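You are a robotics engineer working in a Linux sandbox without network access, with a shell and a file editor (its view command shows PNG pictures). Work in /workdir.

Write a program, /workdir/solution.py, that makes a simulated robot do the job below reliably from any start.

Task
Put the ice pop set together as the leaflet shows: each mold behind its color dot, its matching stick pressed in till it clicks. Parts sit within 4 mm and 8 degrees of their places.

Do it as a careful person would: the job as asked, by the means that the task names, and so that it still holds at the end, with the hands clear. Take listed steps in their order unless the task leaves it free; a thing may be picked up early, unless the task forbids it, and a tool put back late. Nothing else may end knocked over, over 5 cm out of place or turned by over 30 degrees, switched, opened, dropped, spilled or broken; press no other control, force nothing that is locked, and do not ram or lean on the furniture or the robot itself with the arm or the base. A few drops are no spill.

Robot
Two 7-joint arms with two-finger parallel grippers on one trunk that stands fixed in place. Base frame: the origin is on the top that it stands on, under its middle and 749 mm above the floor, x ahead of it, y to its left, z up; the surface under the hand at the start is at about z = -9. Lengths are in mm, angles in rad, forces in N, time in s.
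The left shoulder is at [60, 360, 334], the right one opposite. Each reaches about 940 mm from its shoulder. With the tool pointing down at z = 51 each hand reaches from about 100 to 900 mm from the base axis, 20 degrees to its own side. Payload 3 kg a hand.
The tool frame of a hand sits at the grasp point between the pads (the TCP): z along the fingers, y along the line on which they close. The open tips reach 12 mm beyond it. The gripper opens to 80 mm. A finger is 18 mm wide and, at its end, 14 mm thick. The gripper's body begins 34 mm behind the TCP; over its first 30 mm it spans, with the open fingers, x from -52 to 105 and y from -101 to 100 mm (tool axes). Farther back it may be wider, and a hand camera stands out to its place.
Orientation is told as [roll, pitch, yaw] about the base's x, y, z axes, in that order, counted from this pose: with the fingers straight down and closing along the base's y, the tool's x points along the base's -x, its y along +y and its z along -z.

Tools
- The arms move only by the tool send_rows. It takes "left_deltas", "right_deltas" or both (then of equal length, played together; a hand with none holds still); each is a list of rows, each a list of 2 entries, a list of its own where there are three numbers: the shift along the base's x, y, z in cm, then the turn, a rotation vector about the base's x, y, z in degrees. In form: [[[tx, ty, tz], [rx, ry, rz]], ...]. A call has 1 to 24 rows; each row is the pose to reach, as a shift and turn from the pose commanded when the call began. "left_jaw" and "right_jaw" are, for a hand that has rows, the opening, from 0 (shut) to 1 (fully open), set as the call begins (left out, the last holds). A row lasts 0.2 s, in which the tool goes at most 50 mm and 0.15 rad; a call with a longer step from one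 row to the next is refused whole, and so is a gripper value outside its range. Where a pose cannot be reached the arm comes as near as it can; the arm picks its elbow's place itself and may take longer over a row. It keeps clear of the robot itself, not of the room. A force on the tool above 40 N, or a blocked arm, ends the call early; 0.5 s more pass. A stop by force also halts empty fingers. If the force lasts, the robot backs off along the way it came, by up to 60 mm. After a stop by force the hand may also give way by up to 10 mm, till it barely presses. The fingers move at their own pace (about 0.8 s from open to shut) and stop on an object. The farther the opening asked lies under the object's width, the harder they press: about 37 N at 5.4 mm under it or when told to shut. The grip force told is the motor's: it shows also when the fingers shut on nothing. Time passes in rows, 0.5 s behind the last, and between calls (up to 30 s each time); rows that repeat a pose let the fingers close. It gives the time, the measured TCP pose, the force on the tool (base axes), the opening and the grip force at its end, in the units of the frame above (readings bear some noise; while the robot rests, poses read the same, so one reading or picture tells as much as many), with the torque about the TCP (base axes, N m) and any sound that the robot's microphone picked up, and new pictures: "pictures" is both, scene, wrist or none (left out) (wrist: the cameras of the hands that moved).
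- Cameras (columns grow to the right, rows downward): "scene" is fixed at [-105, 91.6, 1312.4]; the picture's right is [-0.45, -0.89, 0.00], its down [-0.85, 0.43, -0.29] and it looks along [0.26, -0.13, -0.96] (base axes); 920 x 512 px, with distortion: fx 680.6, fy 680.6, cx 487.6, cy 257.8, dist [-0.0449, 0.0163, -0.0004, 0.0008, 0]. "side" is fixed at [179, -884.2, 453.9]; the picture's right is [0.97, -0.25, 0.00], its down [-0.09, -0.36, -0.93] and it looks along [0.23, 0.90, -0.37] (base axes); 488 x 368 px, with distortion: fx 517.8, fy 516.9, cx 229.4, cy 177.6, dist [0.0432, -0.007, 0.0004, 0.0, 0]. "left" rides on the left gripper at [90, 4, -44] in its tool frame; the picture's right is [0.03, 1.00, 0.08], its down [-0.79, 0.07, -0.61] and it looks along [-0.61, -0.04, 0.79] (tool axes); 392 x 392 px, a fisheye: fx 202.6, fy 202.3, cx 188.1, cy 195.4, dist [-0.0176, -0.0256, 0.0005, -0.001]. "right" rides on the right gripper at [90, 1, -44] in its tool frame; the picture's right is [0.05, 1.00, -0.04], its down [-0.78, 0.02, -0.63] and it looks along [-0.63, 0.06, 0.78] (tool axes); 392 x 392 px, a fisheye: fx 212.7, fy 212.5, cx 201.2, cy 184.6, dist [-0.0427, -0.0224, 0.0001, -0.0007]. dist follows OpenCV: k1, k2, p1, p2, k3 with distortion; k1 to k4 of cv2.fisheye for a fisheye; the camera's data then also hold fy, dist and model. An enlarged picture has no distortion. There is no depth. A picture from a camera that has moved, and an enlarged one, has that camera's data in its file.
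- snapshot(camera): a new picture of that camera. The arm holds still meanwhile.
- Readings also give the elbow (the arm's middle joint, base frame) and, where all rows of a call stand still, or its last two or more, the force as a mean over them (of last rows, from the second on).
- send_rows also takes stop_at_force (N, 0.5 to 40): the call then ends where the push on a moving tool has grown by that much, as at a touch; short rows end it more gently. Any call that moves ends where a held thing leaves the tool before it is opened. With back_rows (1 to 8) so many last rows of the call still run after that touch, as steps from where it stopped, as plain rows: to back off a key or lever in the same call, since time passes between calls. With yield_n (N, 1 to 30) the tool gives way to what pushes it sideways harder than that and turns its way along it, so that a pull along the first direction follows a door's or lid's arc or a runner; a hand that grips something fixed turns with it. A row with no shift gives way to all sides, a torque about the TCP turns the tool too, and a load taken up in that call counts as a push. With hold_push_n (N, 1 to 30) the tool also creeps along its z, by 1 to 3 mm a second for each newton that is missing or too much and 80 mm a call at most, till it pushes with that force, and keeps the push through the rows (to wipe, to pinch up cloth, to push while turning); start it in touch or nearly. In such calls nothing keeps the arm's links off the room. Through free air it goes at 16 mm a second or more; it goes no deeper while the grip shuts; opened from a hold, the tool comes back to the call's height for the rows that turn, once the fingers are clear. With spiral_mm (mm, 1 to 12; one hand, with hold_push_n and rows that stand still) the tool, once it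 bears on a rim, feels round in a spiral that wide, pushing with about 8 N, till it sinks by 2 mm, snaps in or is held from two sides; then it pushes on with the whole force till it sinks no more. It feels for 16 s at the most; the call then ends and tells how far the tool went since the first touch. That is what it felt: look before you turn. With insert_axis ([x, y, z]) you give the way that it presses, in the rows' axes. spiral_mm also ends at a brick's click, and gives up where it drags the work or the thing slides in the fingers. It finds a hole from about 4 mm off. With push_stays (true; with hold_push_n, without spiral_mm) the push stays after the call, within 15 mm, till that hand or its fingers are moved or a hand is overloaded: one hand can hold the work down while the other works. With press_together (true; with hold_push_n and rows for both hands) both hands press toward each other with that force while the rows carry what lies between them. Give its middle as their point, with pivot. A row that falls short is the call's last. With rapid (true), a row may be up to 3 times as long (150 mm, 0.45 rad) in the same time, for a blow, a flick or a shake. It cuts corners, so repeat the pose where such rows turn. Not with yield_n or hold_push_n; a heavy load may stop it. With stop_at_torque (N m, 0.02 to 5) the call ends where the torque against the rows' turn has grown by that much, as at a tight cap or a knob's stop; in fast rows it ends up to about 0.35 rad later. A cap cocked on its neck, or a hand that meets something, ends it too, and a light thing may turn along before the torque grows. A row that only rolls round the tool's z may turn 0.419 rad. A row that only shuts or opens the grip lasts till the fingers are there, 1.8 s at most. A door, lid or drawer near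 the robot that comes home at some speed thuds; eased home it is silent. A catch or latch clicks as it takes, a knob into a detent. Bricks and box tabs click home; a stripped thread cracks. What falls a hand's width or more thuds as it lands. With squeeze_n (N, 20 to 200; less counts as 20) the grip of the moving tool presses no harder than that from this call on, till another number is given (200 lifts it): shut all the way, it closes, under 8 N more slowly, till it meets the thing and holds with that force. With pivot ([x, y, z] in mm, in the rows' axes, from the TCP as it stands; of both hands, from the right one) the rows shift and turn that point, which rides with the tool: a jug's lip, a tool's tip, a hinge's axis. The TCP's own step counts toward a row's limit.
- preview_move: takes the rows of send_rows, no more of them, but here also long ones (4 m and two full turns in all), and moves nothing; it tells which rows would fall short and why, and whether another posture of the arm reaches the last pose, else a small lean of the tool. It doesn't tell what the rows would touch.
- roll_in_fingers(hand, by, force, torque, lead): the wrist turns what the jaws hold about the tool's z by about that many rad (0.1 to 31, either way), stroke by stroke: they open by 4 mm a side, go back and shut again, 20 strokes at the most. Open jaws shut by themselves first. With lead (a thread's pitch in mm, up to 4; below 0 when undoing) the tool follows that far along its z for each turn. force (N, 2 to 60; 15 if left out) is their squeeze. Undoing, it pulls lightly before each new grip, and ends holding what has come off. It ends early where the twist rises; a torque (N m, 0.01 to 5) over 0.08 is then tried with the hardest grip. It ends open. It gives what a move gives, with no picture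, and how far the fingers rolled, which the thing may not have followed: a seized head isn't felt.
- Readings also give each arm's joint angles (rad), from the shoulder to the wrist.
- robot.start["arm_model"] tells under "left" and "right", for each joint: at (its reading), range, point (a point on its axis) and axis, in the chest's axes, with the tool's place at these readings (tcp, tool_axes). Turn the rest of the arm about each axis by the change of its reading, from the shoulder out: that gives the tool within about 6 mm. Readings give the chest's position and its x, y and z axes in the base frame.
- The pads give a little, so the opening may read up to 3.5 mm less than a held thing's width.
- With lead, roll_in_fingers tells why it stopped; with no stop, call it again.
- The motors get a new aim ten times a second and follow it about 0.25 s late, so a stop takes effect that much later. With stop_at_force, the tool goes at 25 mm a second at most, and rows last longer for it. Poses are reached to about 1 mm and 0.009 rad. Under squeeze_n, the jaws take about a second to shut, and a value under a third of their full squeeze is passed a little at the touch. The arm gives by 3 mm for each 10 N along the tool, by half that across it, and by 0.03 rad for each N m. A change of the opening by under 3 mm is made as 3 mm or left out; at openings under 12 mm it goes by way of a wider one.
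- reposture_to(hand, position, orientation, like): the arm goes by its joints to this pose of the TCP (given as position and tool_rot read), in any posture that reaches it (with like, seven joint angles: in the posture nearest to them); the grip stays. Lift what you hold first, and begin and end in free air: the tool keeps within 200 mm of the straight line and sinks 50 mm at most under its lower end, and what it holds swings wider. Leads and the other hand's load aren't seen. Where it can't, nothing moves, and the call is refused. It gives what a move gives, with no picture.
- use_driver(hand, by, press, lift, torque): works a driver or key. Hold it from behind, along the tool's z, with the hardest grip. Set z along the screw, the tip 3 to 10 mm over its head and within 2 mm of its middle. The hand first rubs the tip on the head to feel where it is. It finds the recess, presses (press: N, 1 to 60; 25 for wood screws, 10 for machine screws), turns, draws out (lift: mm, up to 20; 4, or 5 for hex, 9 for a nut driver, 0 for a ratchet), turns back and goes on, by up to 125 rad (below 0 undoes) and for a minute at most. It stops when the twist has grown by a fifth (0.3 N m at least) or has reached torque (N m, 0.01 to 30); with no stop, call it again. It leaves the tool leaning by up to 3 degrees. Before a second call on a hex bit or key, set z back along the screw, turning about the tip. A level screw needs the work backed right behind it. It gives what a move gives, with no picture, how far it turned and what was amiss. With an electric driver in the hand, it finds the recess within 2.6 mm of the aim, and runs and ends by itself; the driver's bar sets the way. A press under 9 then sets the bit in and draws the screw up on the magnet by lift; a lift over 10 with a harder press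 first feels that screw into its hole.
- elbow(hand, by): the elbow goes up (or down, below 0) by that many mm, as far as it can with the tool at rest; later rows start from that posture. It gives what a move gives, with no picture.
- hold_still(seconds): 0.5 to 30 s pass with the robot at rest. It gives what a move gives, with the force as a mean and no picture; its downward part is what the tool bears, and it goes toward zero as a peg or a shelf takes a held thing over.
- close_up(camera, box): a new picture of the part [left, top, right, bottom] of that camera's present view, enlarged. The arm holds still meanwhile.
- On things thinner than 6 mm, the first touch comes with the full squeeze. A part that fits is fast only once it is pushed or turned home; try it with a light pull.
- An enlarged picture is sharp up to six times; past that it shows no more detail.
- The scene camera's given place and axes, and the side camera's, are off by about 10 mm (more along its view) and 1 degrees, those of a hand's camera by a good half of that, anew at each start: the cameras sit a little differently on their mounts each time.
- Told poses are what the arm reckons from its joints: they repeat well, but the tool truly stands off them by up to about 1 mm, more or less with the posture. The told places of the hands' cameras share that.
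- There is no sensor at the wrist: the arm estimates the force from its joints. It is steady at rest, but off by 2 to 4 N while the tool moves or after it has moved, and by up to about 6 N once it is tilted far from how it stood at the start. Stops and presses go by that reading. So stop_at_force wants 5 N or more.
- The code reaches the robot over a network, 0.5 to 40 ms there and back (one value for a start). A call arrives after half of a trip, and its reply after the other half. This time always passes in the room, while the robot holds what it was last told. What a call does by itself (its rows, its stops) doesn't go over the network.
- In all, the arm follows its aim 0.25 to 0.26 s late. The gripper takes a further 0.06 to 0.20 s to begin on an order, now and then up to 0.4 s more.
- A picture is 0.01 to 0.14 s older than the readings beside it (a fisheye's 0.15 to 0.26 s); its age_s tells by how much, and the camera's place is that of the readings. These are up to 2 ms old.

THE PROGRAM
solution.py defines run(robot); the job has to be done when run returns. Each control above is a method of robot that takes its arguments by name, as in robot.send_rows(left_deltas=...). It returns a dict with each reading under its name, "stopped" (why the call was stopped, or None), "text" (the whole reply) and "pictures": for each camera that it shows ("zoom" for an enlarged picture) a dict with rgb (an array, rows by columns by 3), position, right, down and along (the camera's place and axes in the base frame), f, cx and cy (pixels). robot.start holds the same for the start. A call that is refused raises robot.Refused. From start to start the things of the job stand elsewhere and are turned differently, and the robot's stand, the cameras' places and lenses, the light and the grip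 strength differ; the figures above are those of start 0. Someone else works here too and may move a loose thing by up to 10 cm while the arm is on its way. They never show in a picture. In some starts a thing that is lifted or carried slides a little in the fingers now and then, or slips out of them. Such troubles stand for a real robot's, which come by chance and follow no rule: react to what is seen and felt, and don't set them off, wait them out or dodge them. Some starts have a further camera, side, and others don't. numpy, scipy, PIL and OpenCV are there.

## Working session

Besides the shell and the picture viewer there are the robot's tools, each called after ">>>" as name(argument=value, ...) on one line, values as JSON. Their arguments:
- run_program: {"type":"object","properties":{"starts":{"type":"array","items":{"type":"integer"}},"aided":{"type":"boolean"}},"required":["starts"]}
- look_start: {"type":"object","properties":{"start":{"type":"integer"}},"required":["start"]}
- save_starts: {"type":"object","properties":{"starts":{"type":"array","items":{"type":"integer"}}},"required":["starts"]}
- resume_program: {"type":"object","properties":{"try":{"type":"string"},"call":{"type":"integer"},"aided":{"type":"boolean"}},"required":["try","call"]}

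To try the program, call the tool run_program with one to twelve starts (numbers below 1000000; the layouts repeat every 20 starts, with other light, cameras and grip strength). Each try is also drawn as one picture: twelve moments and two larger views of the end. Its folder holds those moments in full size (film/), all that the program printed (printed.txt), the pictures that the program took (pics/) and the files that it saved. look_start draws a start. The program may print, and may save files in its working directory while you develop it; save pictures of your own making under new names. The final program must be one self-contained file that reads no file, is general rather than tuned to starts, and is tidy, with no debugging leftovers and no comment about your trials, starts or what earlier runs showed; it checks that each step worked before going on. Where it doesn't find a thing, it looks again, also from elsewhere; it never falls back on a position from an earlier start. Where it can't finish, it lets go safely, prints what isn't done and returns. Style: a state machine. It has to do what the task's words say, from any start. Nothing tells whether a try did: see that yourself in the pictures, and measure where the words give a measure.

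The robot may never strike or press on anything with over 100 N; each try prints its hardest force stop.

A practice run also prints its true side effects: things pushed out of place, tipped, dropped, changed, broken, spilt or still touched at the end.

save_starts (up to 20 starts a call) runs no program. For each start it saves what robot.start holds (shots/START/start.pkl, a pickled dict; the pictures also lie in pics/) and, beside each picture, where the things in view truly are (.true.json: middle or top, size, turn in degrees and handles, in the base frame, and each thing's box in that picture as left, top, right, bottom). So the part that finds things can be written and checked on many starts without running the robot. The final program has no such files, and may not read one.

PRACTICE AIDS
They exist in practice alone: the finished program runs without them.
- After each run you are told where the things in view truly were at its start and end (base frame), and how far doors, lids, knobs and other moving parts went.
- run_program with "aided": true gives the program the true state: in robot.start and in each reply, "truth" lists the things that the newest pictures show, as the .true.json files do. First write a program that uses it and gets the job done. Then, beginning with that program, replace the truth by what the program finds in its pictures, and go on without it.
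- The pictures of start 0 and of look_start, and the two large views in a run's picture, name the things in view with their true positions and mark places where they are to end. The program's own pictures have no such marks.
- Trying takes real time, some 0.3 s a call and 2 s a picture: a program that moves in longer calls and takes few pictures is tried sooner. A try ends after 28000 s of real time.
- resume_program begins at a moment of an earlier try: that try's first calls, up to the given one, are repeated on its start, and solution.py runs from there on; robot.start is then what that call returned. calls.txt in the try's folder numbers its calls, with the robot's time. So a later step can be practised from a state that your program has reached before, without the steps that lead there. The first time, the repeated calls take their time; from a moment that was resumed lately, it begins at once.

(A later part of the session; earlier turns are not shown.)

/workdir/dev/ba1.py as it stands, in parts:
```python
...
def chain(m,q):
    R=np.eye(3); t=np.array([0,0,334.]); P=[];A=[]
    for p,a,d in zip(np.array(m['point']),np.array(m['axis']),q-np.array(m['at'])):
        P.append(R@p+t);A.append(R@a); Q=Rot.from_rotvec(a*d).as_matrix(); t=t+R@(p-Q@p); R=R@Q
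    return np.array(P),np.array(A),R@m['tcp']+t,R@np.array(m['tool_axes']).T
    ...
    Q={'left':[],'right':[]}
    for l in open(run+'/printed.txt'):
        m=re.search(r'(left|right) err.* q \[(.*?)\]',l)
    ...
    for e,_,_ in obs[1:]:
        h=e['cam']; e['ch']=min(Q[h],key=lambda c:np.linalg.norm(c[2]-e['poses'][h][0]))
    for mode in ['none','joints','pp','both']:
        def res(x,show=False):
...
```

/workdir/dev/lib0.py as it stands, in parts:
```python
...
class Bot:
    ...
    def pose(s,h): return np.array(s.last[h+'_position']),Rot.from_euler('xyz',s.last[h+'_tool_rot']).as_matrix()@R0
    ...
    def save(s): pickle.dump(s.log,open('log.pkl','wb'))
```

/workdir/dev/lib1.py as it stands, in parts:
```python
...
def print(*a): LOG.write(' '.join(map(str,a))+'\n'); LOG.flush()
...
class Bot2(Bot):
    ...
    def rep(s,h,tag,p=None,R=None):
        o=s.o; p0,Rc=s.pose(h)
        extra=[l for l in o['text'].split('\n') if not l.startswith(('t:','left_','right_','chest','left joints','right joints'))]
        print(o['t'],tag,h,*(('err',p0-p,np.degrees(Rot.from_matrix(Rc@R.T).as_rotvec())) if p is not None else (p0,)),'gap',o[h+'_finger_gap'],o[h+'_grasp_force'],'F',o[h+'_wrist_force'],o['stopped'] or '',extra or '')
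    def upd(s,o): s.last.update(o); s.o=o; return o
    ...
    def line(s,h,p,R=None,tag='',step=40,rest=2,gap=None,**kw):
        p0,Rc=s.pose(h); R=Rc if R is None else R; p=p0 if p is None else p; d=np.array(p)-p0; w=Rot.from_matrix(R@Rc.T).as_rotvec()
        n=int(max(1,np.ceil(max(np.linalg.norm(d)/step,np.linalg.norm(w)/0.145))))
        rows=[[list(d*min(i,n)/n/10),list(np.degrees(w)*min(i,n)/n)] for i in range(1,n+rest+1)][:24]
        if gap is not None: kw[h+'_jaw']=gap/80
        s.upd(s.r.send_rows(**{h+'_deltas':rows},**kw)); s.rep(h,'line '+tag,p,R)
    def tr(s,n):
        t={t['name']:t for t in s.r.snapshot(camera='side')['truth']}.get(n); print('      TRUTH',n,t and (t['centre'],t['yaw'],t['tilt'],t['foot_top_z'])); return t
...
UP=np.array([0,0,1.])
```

```bash
cd /workdir; head -3 runs/007_start6/log.txt | cut -c1-600; grep -A1 "PROBE\|heard" runs/007_start6/log.txt | grep -v "^--" | sed 's/  */ /g; s/stopped in row.*got \[/[/' | cut -c1-150
cat > dev/ba2.py <<'E'
import re
src=open('dev/ba1.py').read()
src=src.replace("for l in open(run+'/printed.txt'):","for l in []:").replace("min(Q[h],key=lambda c:np.linalg.norm(c[2]-e['poses'][h][0]))","chain(M[h],np.array(e['q']))").replace("['none','joints','pp','both']","['none','joints']")
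exec(src)
E
python3 dev/ba2.py runs/006_start6
```

```text
['stopped', 'text', 't', 'left_position', 'left_tool_rot', 'left_wrist_force', 'left_ft_torque', 'left_finger_gap', 'left_grasp_force', 'left_joint angles', 'left_elbow', 'right_position', 'right_tool_rot', 'right_wrist_force', 'right_ft_torque', 'right_finger_gap', 'right_grasp_force', 'right_joint angles', 'right_elbow', 'chest position', 'chest axes', 'truth', 'pictures', 'arm_model']
      TRUTH orange ice pop stick ([303.0, 42.0, 189.0], -151.0, 0, [139.0, 238.0])
      TRUTH orange ice pop mold ([303.0, 43.0, 46.0], 29.0, 0, [4.0, 88.0])
176.8 line right err [-0.1 -0.2 8.3] [ 0.4 -0.24 0. ] gap 12.3 30.8 F [0.6, -0.3, -0.1] ['heard: snap', "stopped in row 9 (right hand): the force on t
PROBE 0 0 [ 0.15 -0.09 17.7 ]
 TRUTH orange ice pop stick ([303.0, 42.0, 81.0], -151.0, 0, [32.0, 131.0])
PROBE 0 -1.5 [-0.3 -1.14 18.5 ]
 TRUTH orange ice pop stick ([304.0, 41.0, 81.0], -151.0, 1, [31.0, 130.0])
PROBE 0 1.5 [-0.37 1.45 18.5 ]
 TRUTH orange ice pop stick ([303.0, 43.0, 81.0], -151.0, 1, [31.0, 130.0])
PROBE 0 -3 [ 0.1 -2.06 18.6 ]
 TRUTH orange ice pop stick ([304.0, 40.0, 80.0], -151.0, 1, [31.0, 130.0])
PROBE 0 3 [-0.33 2.62 18.89]
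 TRUTH orange ice pop stick ([302.0, 44.0, 80.0], -151.0, 1, [30.0, 130.0])
PROBE -2 0 [-1.97 0.22 18.8 ]
 TRUTH orange ice pop stick ([305.0, 43.0, 80.0], -151.0, 1, [30.0, 130.0])
PROBE 2 0 [ 1.61 0.16 18.8 ]
 TRUTH orange ice pop stick ([302.0, 41.0, 80.0], -151.0, 1, [30.0, 130.0])
PROBE -5 0 [-4.8 0.36 18.79]
 TRUTH orange ice pop stick ([307.0, 45.0, 80.0], -151.0, 0, [31.0, 130.0])
PROBE 5 0 [ 4.74 0.3 19.01]
 TRUTH orange ice pop stick ([299.0, 40.0, 80.0], -151.0, 0, [30.0, 130.0])
PROBE -9 0 [-8.92 0.35 18.98]
 TRUTH orange ice pop stick ([311.0, 47.0, 80.0], -151.0, 0, [30.0, 130.0])
PROBE 9 0 [ 8.45 0.42 18.92]
 TRUTH orange ice pop stick ([295.0, 38.0, 80.0], -151.0, 1, [30.0, 130.0])
runs/006_start6 none 167.7660303056782
[0.04, 0.14, 0.39, 0.21, 0.5, 0.15, 0.56, 0.37, 0.64]
[[ 0.22  0.26 -0.11  0.06  0.07  0.11]
 [-0.14 -0.06 -0.03 -0.18 -0.04  0.13]] [[-0.06 -0.17 -0.18 -0.23]
 [ 0.19  0.09  0.1  -0.02]]
[[ 3.27  1.3  -2.67  0.16  0.79  0.13 -0.  ]
 [ 4.39 -0.07  5.97 -0.5  -0.69  0.56  0.  ]] [-0.  0. -0.  0. -0.  0.  0. -0.  0. -0.  0. -0.  0.  0.] [ 0.  0. -0.  0.  0. -0.]
[[-67.11  -0.11  66.52 -67.12  -0.1   66.85]
 [ 10.85  10.94  10.81 -52.14 -52.1  -52.06]
 [ -0.82  -0.75  -0.24  -1.18  -1.06  -1.03]]
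runs/006_start6 joints 11.839063100855508
[0.03, 0.04, 0.04, 0.03, 0.04, 0.07, 0.05, 0.04, 0.05]
[[ 4.37 -0.03 -2.46  0.    0.51  0.09 -0.  ]
 [ 4.11  0.64  6.26 -0.4  -0.58  0.79  0.  ]] [-0.77 -2.08  0.58  0.94 -0.84 -0.36  0.11 -0.01  0.15  0.54  1.11 -2.36 -0.16  0.74] [-0.  0. -0.  0. -0. -0.]
[[-67.05  -0.19  66.66 -67.09  -0.24  66.55]
 [ 10.83  10.76  10.73 -52.03 -52.07 -52.1 ]
 [ -0.92  -0.79  -0.62  -0.9   -0.74  -0.6 ]]
```

```bash
cd /workdir; cat dev/lib0.py dev/lib1.py - > solution.py <<'E'
def run(robot):
  b=Bot2(robot)
  try:
    p0,R=b.pose('right')
    p0[2]=124
    for dx,dy in [(0,-4),(0,4),(0,-2.5),(0,2.5),(0,-1.5),(0,1.5),(0,-0.8),(0,0.8),(-9,0),(9,0),(-5,0),(5,0),(-3,0),(3,0),(-1.5,0),(1.5,0)]:
        p=p0+R@[dx,dy,0]
        b.line('right',p,R); a=(b.pose('right')[0]-p0)@R; b.line('right',p-UP*17,R,stop_at_force=5,step=2); print('PROBE',dx,dy,a,(b.pose('right')[0]-p0)@R,bool(b.o['stopped']),b.o['right_wrist_force']); 
        b.line('right',p,R)
    b.tr('orange ice pop mold')
  finally: b.save()
E
```

```text
(no output)
```

>>> resume_program(try="runs/006_start6", call=123, aided=true)

```text
start 6: the program ran to its end; ended at 227 s after 53 calls; force stops 0; side effects: ip stick orange is still touched; picture: runs/008_start6/film.png
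truly, at the start (base frame, mm): ice pop stand middle [320.0, 14.0, 22.0], turned 29.0 degrees; red ice pop mold middle [311.0, 273.0, 14.0], turned 91.0 degrees; orange ice pop mold middle [293.0, 202.0, 14.0], turned 90.0 degrees; yellow ice pop mold middle [445.0, 359.0, 14.0], turned 74.0 degrees; green ice pop mold middle [427.0, 281.0, 14.0], turned 97.0 degrees; blue ice pop mold middle [449.0, 190.0, 14.0], turned 53.0 degrees; purple ice pop mold middle [310.0, 355.0, 14.0], turned 91.0 degrees; red ice pop stick middle [412.0, -352.0, 61.0], turned -76.0 degrees; orange ice pop stick middle [328.0, -283.0, 61.0], turned 105.0 degrees; yellow ice pop stick middle [329.0, -353.0, 61.0], turned 91.0 degrees; green ice pop stick middle [327.0, -212.0, 61.0], turned -88.0 degrees; blue ice pop stick middle [410.0, -212.0, 61.0], turned 91.0 degrees; purple ice pop stick middle [411.0, -282.0, 61.0], turned 91.0 degrees; bamboo drying board middle [369.0, -282.0, 30.0], turned -89.0 degrees; leaflet middle [630.0, -12.0, 130.0], turned -90.0 degrees; mold tray middle [372.0, 274.0, 5.0], turned -89.0 degrees
truly, at the end (base frame, mm): ice pop stand middle [315.0, 12.0, 22.0], turned 30.0 degrees; red ice pop mold middle [239.0, 6.0, 46.0], turned 30.0 degrees; orange ice pop mold middle [298.0, 39.0, 46.0], turned 29.0 degrees; yellow ice pop mold middle [445.0, 359.0, 14.0], turned 74.0 degrees; green ice pop mold middle [427.0, 281.0, 14.0], turned 97.0 degrees; blue ice pop mold middle [449.0, 190.0, 14.0], turned 53.0 degrees; purple ice pop mold middle [310.0, 355.0, 14.0], turned 91.0 degrees; red ice pop stick middle [411.0, -352.0, 61.0], turned -76.0 degrees; orange ice pop stick middle [300.0, 40.0, 95.0], turned -151.0 degrees; yellow ice pop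 stick middle [328.0, -353.0, 61.0], turned 91.0 degrees; green ice pop stick middle [327.0, -213.0, 61.0], turned -88.0 degrees; blue ice pop stick middle [409.0, -212.0, 61.0], turned 91.0 degrees; purple ice pop stick middle [410.0, -282.0, 61.0], turned 91.0 degrees; mold tray middle [372.0, 274.0, 5.0], turned -89.0 degrees; leaflet middle [630.0, -12.0, 130.0], turned -90.0 degrees; bamboo drying board middle [369.0, -282.0, 30.0], turned -89.0 degrees
```

```bash
cd /workdir; grep "PROBE\|heard\|TRUTH" runs/008_start6/log.txt | sed 's/  */ /g; s/stopped in row.*got \[/[/' | cut -c1-150
```

```text
PROBE 0 -4 [ 0.59 -4.14 0.61] [-0.68 -3.1 8.8 ] True [1.2, 0.3, 0.2]
PROBE 0 4 [ 0.19 2.74 -0.61] [-0.55 3.24 -0.61] True [1.1, -1.3, 0.1]
PROBE 0 -2.5 [ 0.69 -0.42 -0.6 ] [ 0.73 -0.28 -0.6 ] True [-0.5, 0.2, 0.0]
PROBE 0 2.5 [-0.62 0.91 -0.6 ] [-0.81 1.04 -0.6 ] True [-0.4, -1.2, 0.1]
PROBE 0 -1.5 [ 0.33 -0.39 -0.4 ] [ 0.43 -0.56 -0.4 ] True [-0.5, -0.8, 0.5]
PROBE 0 1.5 [ 0.1 0.85 -0.5 ] [-0.09 0.98 -0.5 ] True [-1.1, -0.9, 0.3]
PROBE 0 -0.8 [-0.28 0.3 -0.4 ] [-0.14 0.04 -0.2 ] True [-0.1, 0.0, 0.5]
PROBE 0 0.8 [-0.57 0.82 -0. ] [-0.75 0.73 -0. ] True [0.5, -1.1, 0.4]
PROBE -9 0 [-7.48 0.06 -0.32] [-8.01 -0.01 -0.32] True [-0.8, -0.3, -0.1]
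PROBE 9 0 [ 8.09 0.28 -0.38] [ 8.04 0.36 -0.28] True [1.4, 0.0, 0.7]
PROBE -5 0 [-3.54 -0.03 0.29] [-3.58 0.06 0.29] True [-0.2, -0.6, 0.5]
PROBE 5 0 [ 3.96 0.49 -0.09] [3.87 0.44 0.11] True [1.8, 0.4, 0.4]
PROBE -3 0 [-1.38 -0.2 -0.1 ] [-1.69 -0.26 0.2 ] True [0.8, -1.2, 1.5]
PROBE 3 0 [ 2.36 0.28 -0.6 ] [2.01 0.09 0.4 ] True [1.9, 0.2, 2.0]
PROBE -1.5 0 [-0.48 -0.38 0.4 ] [-0.49 -0.16 0.5 ] True [-1.2, -1.1, 0.8]
PROBE 1.5 0 [ 0.41 -0.12 -0.6 ] [-0.17 -0.1 0.1 ] True [-0.1, -0.7, 0.5]
 TRUTH orange ice pop mold ([298.0, 39.0, 46.0], 29.0, 0, [4.0, 89.0])
```

```bash
cd /workdir; head -14 runs/008_start6/log.txt | sed 's/  */ /g; s/stopped in row.*got \[/[/' | cut -c1-150; tail -4 runs/008_start6/log.txt | cut -c1-150; python3 -c "
import cv2
im=cv2.imread('runs/008_start6/film.png');print(im.shape)
h=im.shape[0]; cv2.imwrite('dev/v.jpg',im[int(h*0.55):])"
```

```text
174.4 line right err [-0.45 -0.41 -0.61] [0. 0. 0.] gap 12.3 31.0 F [0.5, -0.3, -0.4] 
176.4 line right err [0.15 1.09 8.19] [ 0.06 -0.1 -0. ] gap 12.3 31.5 F [1.2, 0.3, 0.2] ["stopped in row 8 (right hand): the force on the tool changed
PROBE 0 -4 [ 0.59 -4.14 0.61] [-0.68 -3.1 8.8 ] True [1.2, 0.3, 0.2]
177.5 line right err [-0.45 -0.71 -0.61] [0. 0. 0.] gap 12.3 30.8 F [1.3, 0.3, -1.5] 
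178.6 line right err [ 0.45 -1.19 0.61] [-0.19 -0.24 0.06] gap 12.3 30.9 F [2.3, -3.0, -0.4] 
179.7 line right err [ 0.85 -0.39 17.61] [-0.41 -0.1 0.06] gap 12.3 30.6 F [1.1, -1.3, 0.1] ["stopped in row 3 (right hand): the force on the tool cha
PROBE 0 4 [ 0.19 2.74 -0.61] [-0.55 3.24 -0.61] True [1.1, -1.3, 0.1]
180.8 line right err [ 0.45 -0.59 0.51] [ 0.2 0.11 -0.06] gap 12.3 30.9 F [1.9, -3.5, 2.4] 
181.9 line right err [-1.62 1.48 0.6 ] [ 0.83 0.4 -0.06] gap 12.3 31.4 F [-1.5, 1.6, 2.0] 
182.9 line right err [-1.72 1.58 17.6 ] [ 0.67 0.44 -0.06] gap 12.3 31.1 F [-0.5, 0.2, 0.0] ["stopped in row 2 (right hand): the force on the tool cha
PROBE 0 -2.5 [ 0.69 -0.42 -0.6 ] [ 0.73 -0.28 -0.6 ] True [-0.5, 0.2, 0.0]
184.0 line right err [-0.42 0.38 0.4 ] [-0.09 -0.31 -0. ] gap 12.3 31.2 F [-1.9, 2.4, 1.5] 
185.1 line right err [ 1.32 -1.08 0.6 ] [-0.46 -0.12 0.06] gap 12.3 30.4 F [1.1, -1.9, 2.3] 
186.2 line right err [ 1.42 -0.88 17.6 ] [-0.43 -0.05 0.06] gap 12.3 30.8 F [-0.4, -1.2, 0.1] ["stopped in row 3 (right hand): the force on the tool c
225.9 line  right err [ 1.51  0.73 16.9 ] [ 0.26 -0.58  0.11] gap 12.3 31.4 F [-0.1, -0.7, 0.5] stopped in row 3 (right hand): the force on the tool c
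PROBE 1.5 0 [ 0.41 -0.12 -0.6 ] [-0.17 -0.1   0.1 ] True [-0.1, -0.7, 0.5]
227.1 line  right err [-0.39 -0.37 -0.4 ] [0.35 0.2  0.06] gap 12.3 31.1 F [1.6, 0.7, -0.4]  
      TRUTH orange ice pop mold ([298.0, 39.0, 46.0], 29.0, 0, [4.0, 89.0])
(1000, 1280, 3)
```

View /workdir/dev/v.jpg

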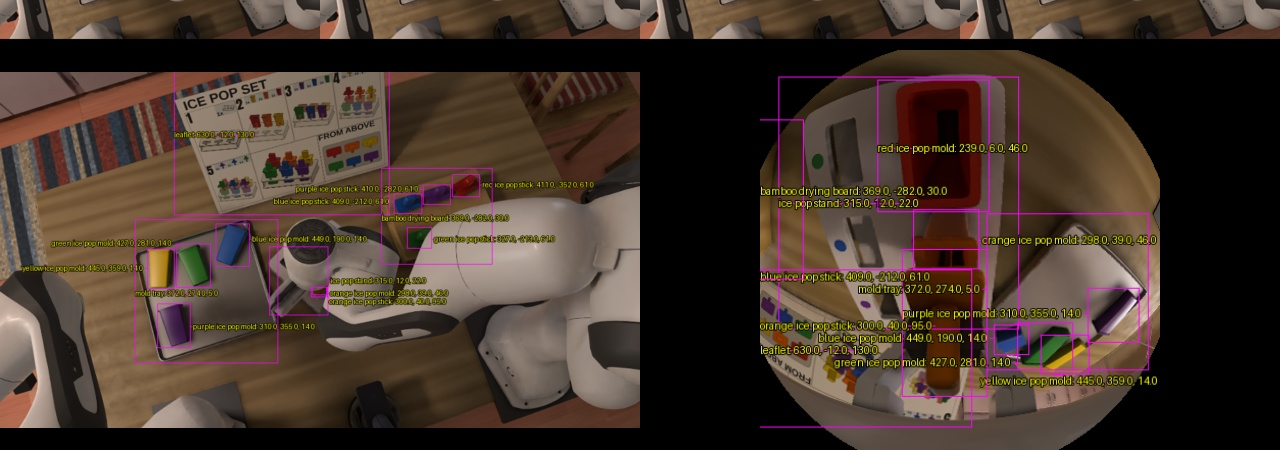

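```bash
cd /workdir; sed -n 4,5p runs/007_start6/log.txt | cut -c1-150; cat dev/lib0.py dev/lib1.py - > solution.py <<'E'
def run(robot):
  b=Bot2(robot)
  try:
    p0,R=b.pose('right')
    p0[2]=150; b.line('right',p0,R)
    for k in range(26):
        b.upd(robot.send_rows(right_deltas=[[[0,0,-0.2],[0,0,0]]]*2)); b.rep('right',f'cmd {148-2*k}')
        if b.o['right_wrist_force'][2]>30: break
    print(b.o['text'], list(b.o))
  finally: b.save()
E
```

```text
174.4 line  right err [0.7 1.1 3. ] [ 0.36 -0.06  0.06] gap 12.3 31.0 F [-0.4, 0.5, 8.6]  
176.8 line  right err [-0.1 -0.2  8.3] [ 0.4  -0.24  0.  ] gap 12.3 30.8 F [0.6, -0.3, -0.1] stopped in row 9 (right hand): the force on the tool chan
```

>>> resume_program(try="runs/006_start6", call=123)

```text
start 6: the program ran to its end; ended at 198 s after 31 calls; force stops 0; side effects: ip stick orange is still touched; picture: runs/009_start6/film.png
truly, at the start (base frame, mm): ice pop stand middle [320.0, 14.0, 22.0], turned 29.0 degrees; red ice pop mold middle [311.0, 273.0, 14.0], turned 91.0 degrees; orange ice pop mold middle [293.0, 202.0, 14.0], turned 90.0 degrees; yellow ice pop mold middle [445.0, 359.0, 14.0], turned 74.0 degrees; green ice pop mold middle [427.0, 281.0, 14.0], turned 97.0 degrees; blue ice pop mold middle [449.0, 190.0, 14.0], turned 53.0 degrees; purple ice pop mold middle [310.0, 355.0, 14.0], turned 91.0 degrees; red ice pop stick middle [412.0, -352.0, 61.0], turned -76.0 degrees; orange ice pop stick middle [328.0, -283.0, 61.0], turned 105.0 degrees; yellow ice pop stick middle [329.0, -353.0, 61.0], turned 91.0 degrees; green ice pop stick middle [327.0, -212.0, 61.0], turned -88.0 degrees; blue ice pop stick middle [410.0, -212.0, 61.0], turned 91.0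 degrees; purple ice pop stick middle [411.0, -282.0, 61.0], turned 91.0 degrees; bamboo drying board middle [369.0, -282.0, 30.0], turned -89.0 degrees; leaflet middle [630.0, -12.0, 130.0], turned -90.0 degrees; mold tray middle [372.0, 274.0, 5.0], turned -89.0 degrees
truly, at the end (base frame, mm): ice pop stand middle [319.0, 15.0, 22.0], turned 29.0 degrees; red ice pop mold middle [243.0, 9.0, 46.0], turned 29.0 degrees; orange ice pop mold middle [304.0, 44.0, 46.0], turned 29.0 degrees; yellow ice pop mold middle [445.0, 359.0, 14.0], turned 74.0 degrees; green ice pop mold middle [427.0, 281.0, 14.0], turned 97.0 degrees; blue ice pop mold middle [449.0, 190.0, 14.0], turned 53.0 degrees; purple ice pop mold middle [310.0, 355.0, 14.0], turned 91.0 degrees; red ice pop stick middle [411.0, -352.0, 61.0], turned -76.0 degrees; orange ice pop stick middle [304.0, 44.0, 80.0], turned -151.0 degrees; yellow ice pop stick middle [328.0, -353.0, 61.0], turned 91.0 degrees; green ice pop stick middle [327.0, -213.0, 61.0], turned -88.0 degrees; blue ice pop stick middle [409.0, -212.0, 61.0], turned 91.0 degrees; purple ice pop stick middle [410.0, -282.0, 61.0], turned 91.0 degrees; mold tray middle [372.0, 274.0, 5.0], turned -89.0 degrees; leaflet middle [630.0, -12.0, 130.0], turned -90.0 degrees; bamboo drying board middle [369.0, -282.0, 30.0], turned -89.0 degrees
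```

```bash
cd /workdir; cat runs/009_start6/log.txt | sed 's/  */ /g' | grep -v "^left\|^chest" | cut -c1-130; tail -1 runs/009_start6/log.txt | cut -c300-
```

```text
174.2 line right err [ 0.2 -0.5 -0.5] [0. 0. 0.] gap 12.3 31.0 F [-0.9, -0.7, -1.4] 
175.1 cmd 148 right [304.3 41.8 147.8] gap 12.3 31.5 F [-0.8, -0.5, -1.3] 
176.0 cmd 146 right [304.5 42.8 145.3] gap 12.3 30.7 F [-0.3, -0.4, -1.1] 
176.9 cmd 144 right [304.6 43.1 144.2] gap 12.3 31.2 F [-0.4, -0.2, 0.8] 
177.8 cmd 142 right [304.3 42.9 143. ] gap 12.3 31.0 F [-0.9, -0.1, 2.8] 
178.7 cmd 140 right [304.2 43.2 142. ] gap 12.3 30.7 F [-0.9, -0.6, 4.5] 
179.6 cmd 138 right [304.2 42.7 139.4] gap 12.3 31.0 F [-0.1, 0.6, 3.8] 
180.5 cmd 136 right [304.1 42.4 137.1] gap 12.3 31.1 F [0.3, 1.1, 3.0] 
181.4 cmd 134 right [303.9 42.8 136.2] gap 12.3 31.2 F [-0.7, 0.1, 5.8] 
182.3 cmd 132 right [304.1 43. 135.4] gap 12.3 31.2 F [-0.7, 0.1, 8.9] 
183.2 cmd 130 right [304.4 43.2 134.5] gap 12.3 30.7 F [-1.1, -0.4, 11.3] 
184.1 cmd 128 right [304.5 43.4 132.3] gap 12.3 31.2 F [-0.5, -0.3, 10.6] 
185.0 cmd 126 right [304.7 43.4 129.9] gap 12.3 31.0 F [-0.2, -0.1, 9.2] 
185.9 cmd 124 right [304.7 43.5 127.7] gap 12.3 30.7 F [-0.2, 0.2, 8.4] 
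186.8 cmd 122 right [305. 43.8 125.7] gap 12.3 30.4 F [-0.2, -0.5, 9.9] 
187.8 cmd 120 right [304.9 43.6 124.8] gap 12.3 30.4 F [-0.5, -1.0, 11.9] 
188.7 cmd 118 right [305. 43.8 121.9] gap 12.3 31.3 F [0.0, -0.3, 9.4] 
189.6 cmd 116 right [305.1 43.9 119.6] gap 12.3 30.9 F [-0.4, -0.2, 9.8] 
190.5 cmd 114 right [304.9 43.7 119.1] gap 12.3 31.0 F [-0.2, 0.9, 11.1] 
191.4 cmd 112 right [305.2 44. 116.1] gap 12.3 30.8 F [-0.3, 0.3, 9.2] 
192.3 cmd 110 right [304.8 43.8 113.6] gap 12.3 31.1 F [0.3, -0.1, 8.5] 
193.2 cmd 108 right [304.7 43.6 113.2] gap 12.3 31.3 F [0.5, 1.1, 11.2] 
194.1 cmd 106 right [305. 44. 110.3] gap 12.3 31.2 F [0.0, 0.1, 9.1] ['heard: snap']
195.0 cmd 104 right [304.8 43.6 109. ] gap 12.3 30.6 F [-0.1, 0.5, 11.3] 
195.9 cmd 102 right [305. 43.9 108.8] gap 12.3 31.4 F [-0.7, -0.5, 16.3] 
196.8 cmd 100 right [305.3 44.2 108.4] gap 12.3 31.3 F [-1.5, -1.5, 21.4] 
197.7 cmd 98 right [305.7 44.6 108.4] gap 12.3 30.6 F [-2.4, -2.7, 26.2] 
t: 197.7
right_position: [305.7, 44.6, 108.4]
right_tool_rot: [0.002, -0.003, 0.509]
right_wrist_force: [-2.4, -2.7, 26.2]
right_ft_torque: [-0.23, 0.06, 0.03]
right_finger_gap: 12.3
right_grasp_force: 30.6
right_joint angles: [1.192, 0.209, -0.157, 2.491, 0.075, 0.442, 0.461]
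right_elbow: [126.0, -229.8, 626.0]
right joints allow a turn about the tool's z of: [2.269, -4.887]
'right_ft_torque', 'right_finger_gap', 'right_grasp_force', 'right_joint angles', 'right_elbow', "right joints allow a turn about the tool's z of", 'chest position', 'chest axes', 'pictures']
```

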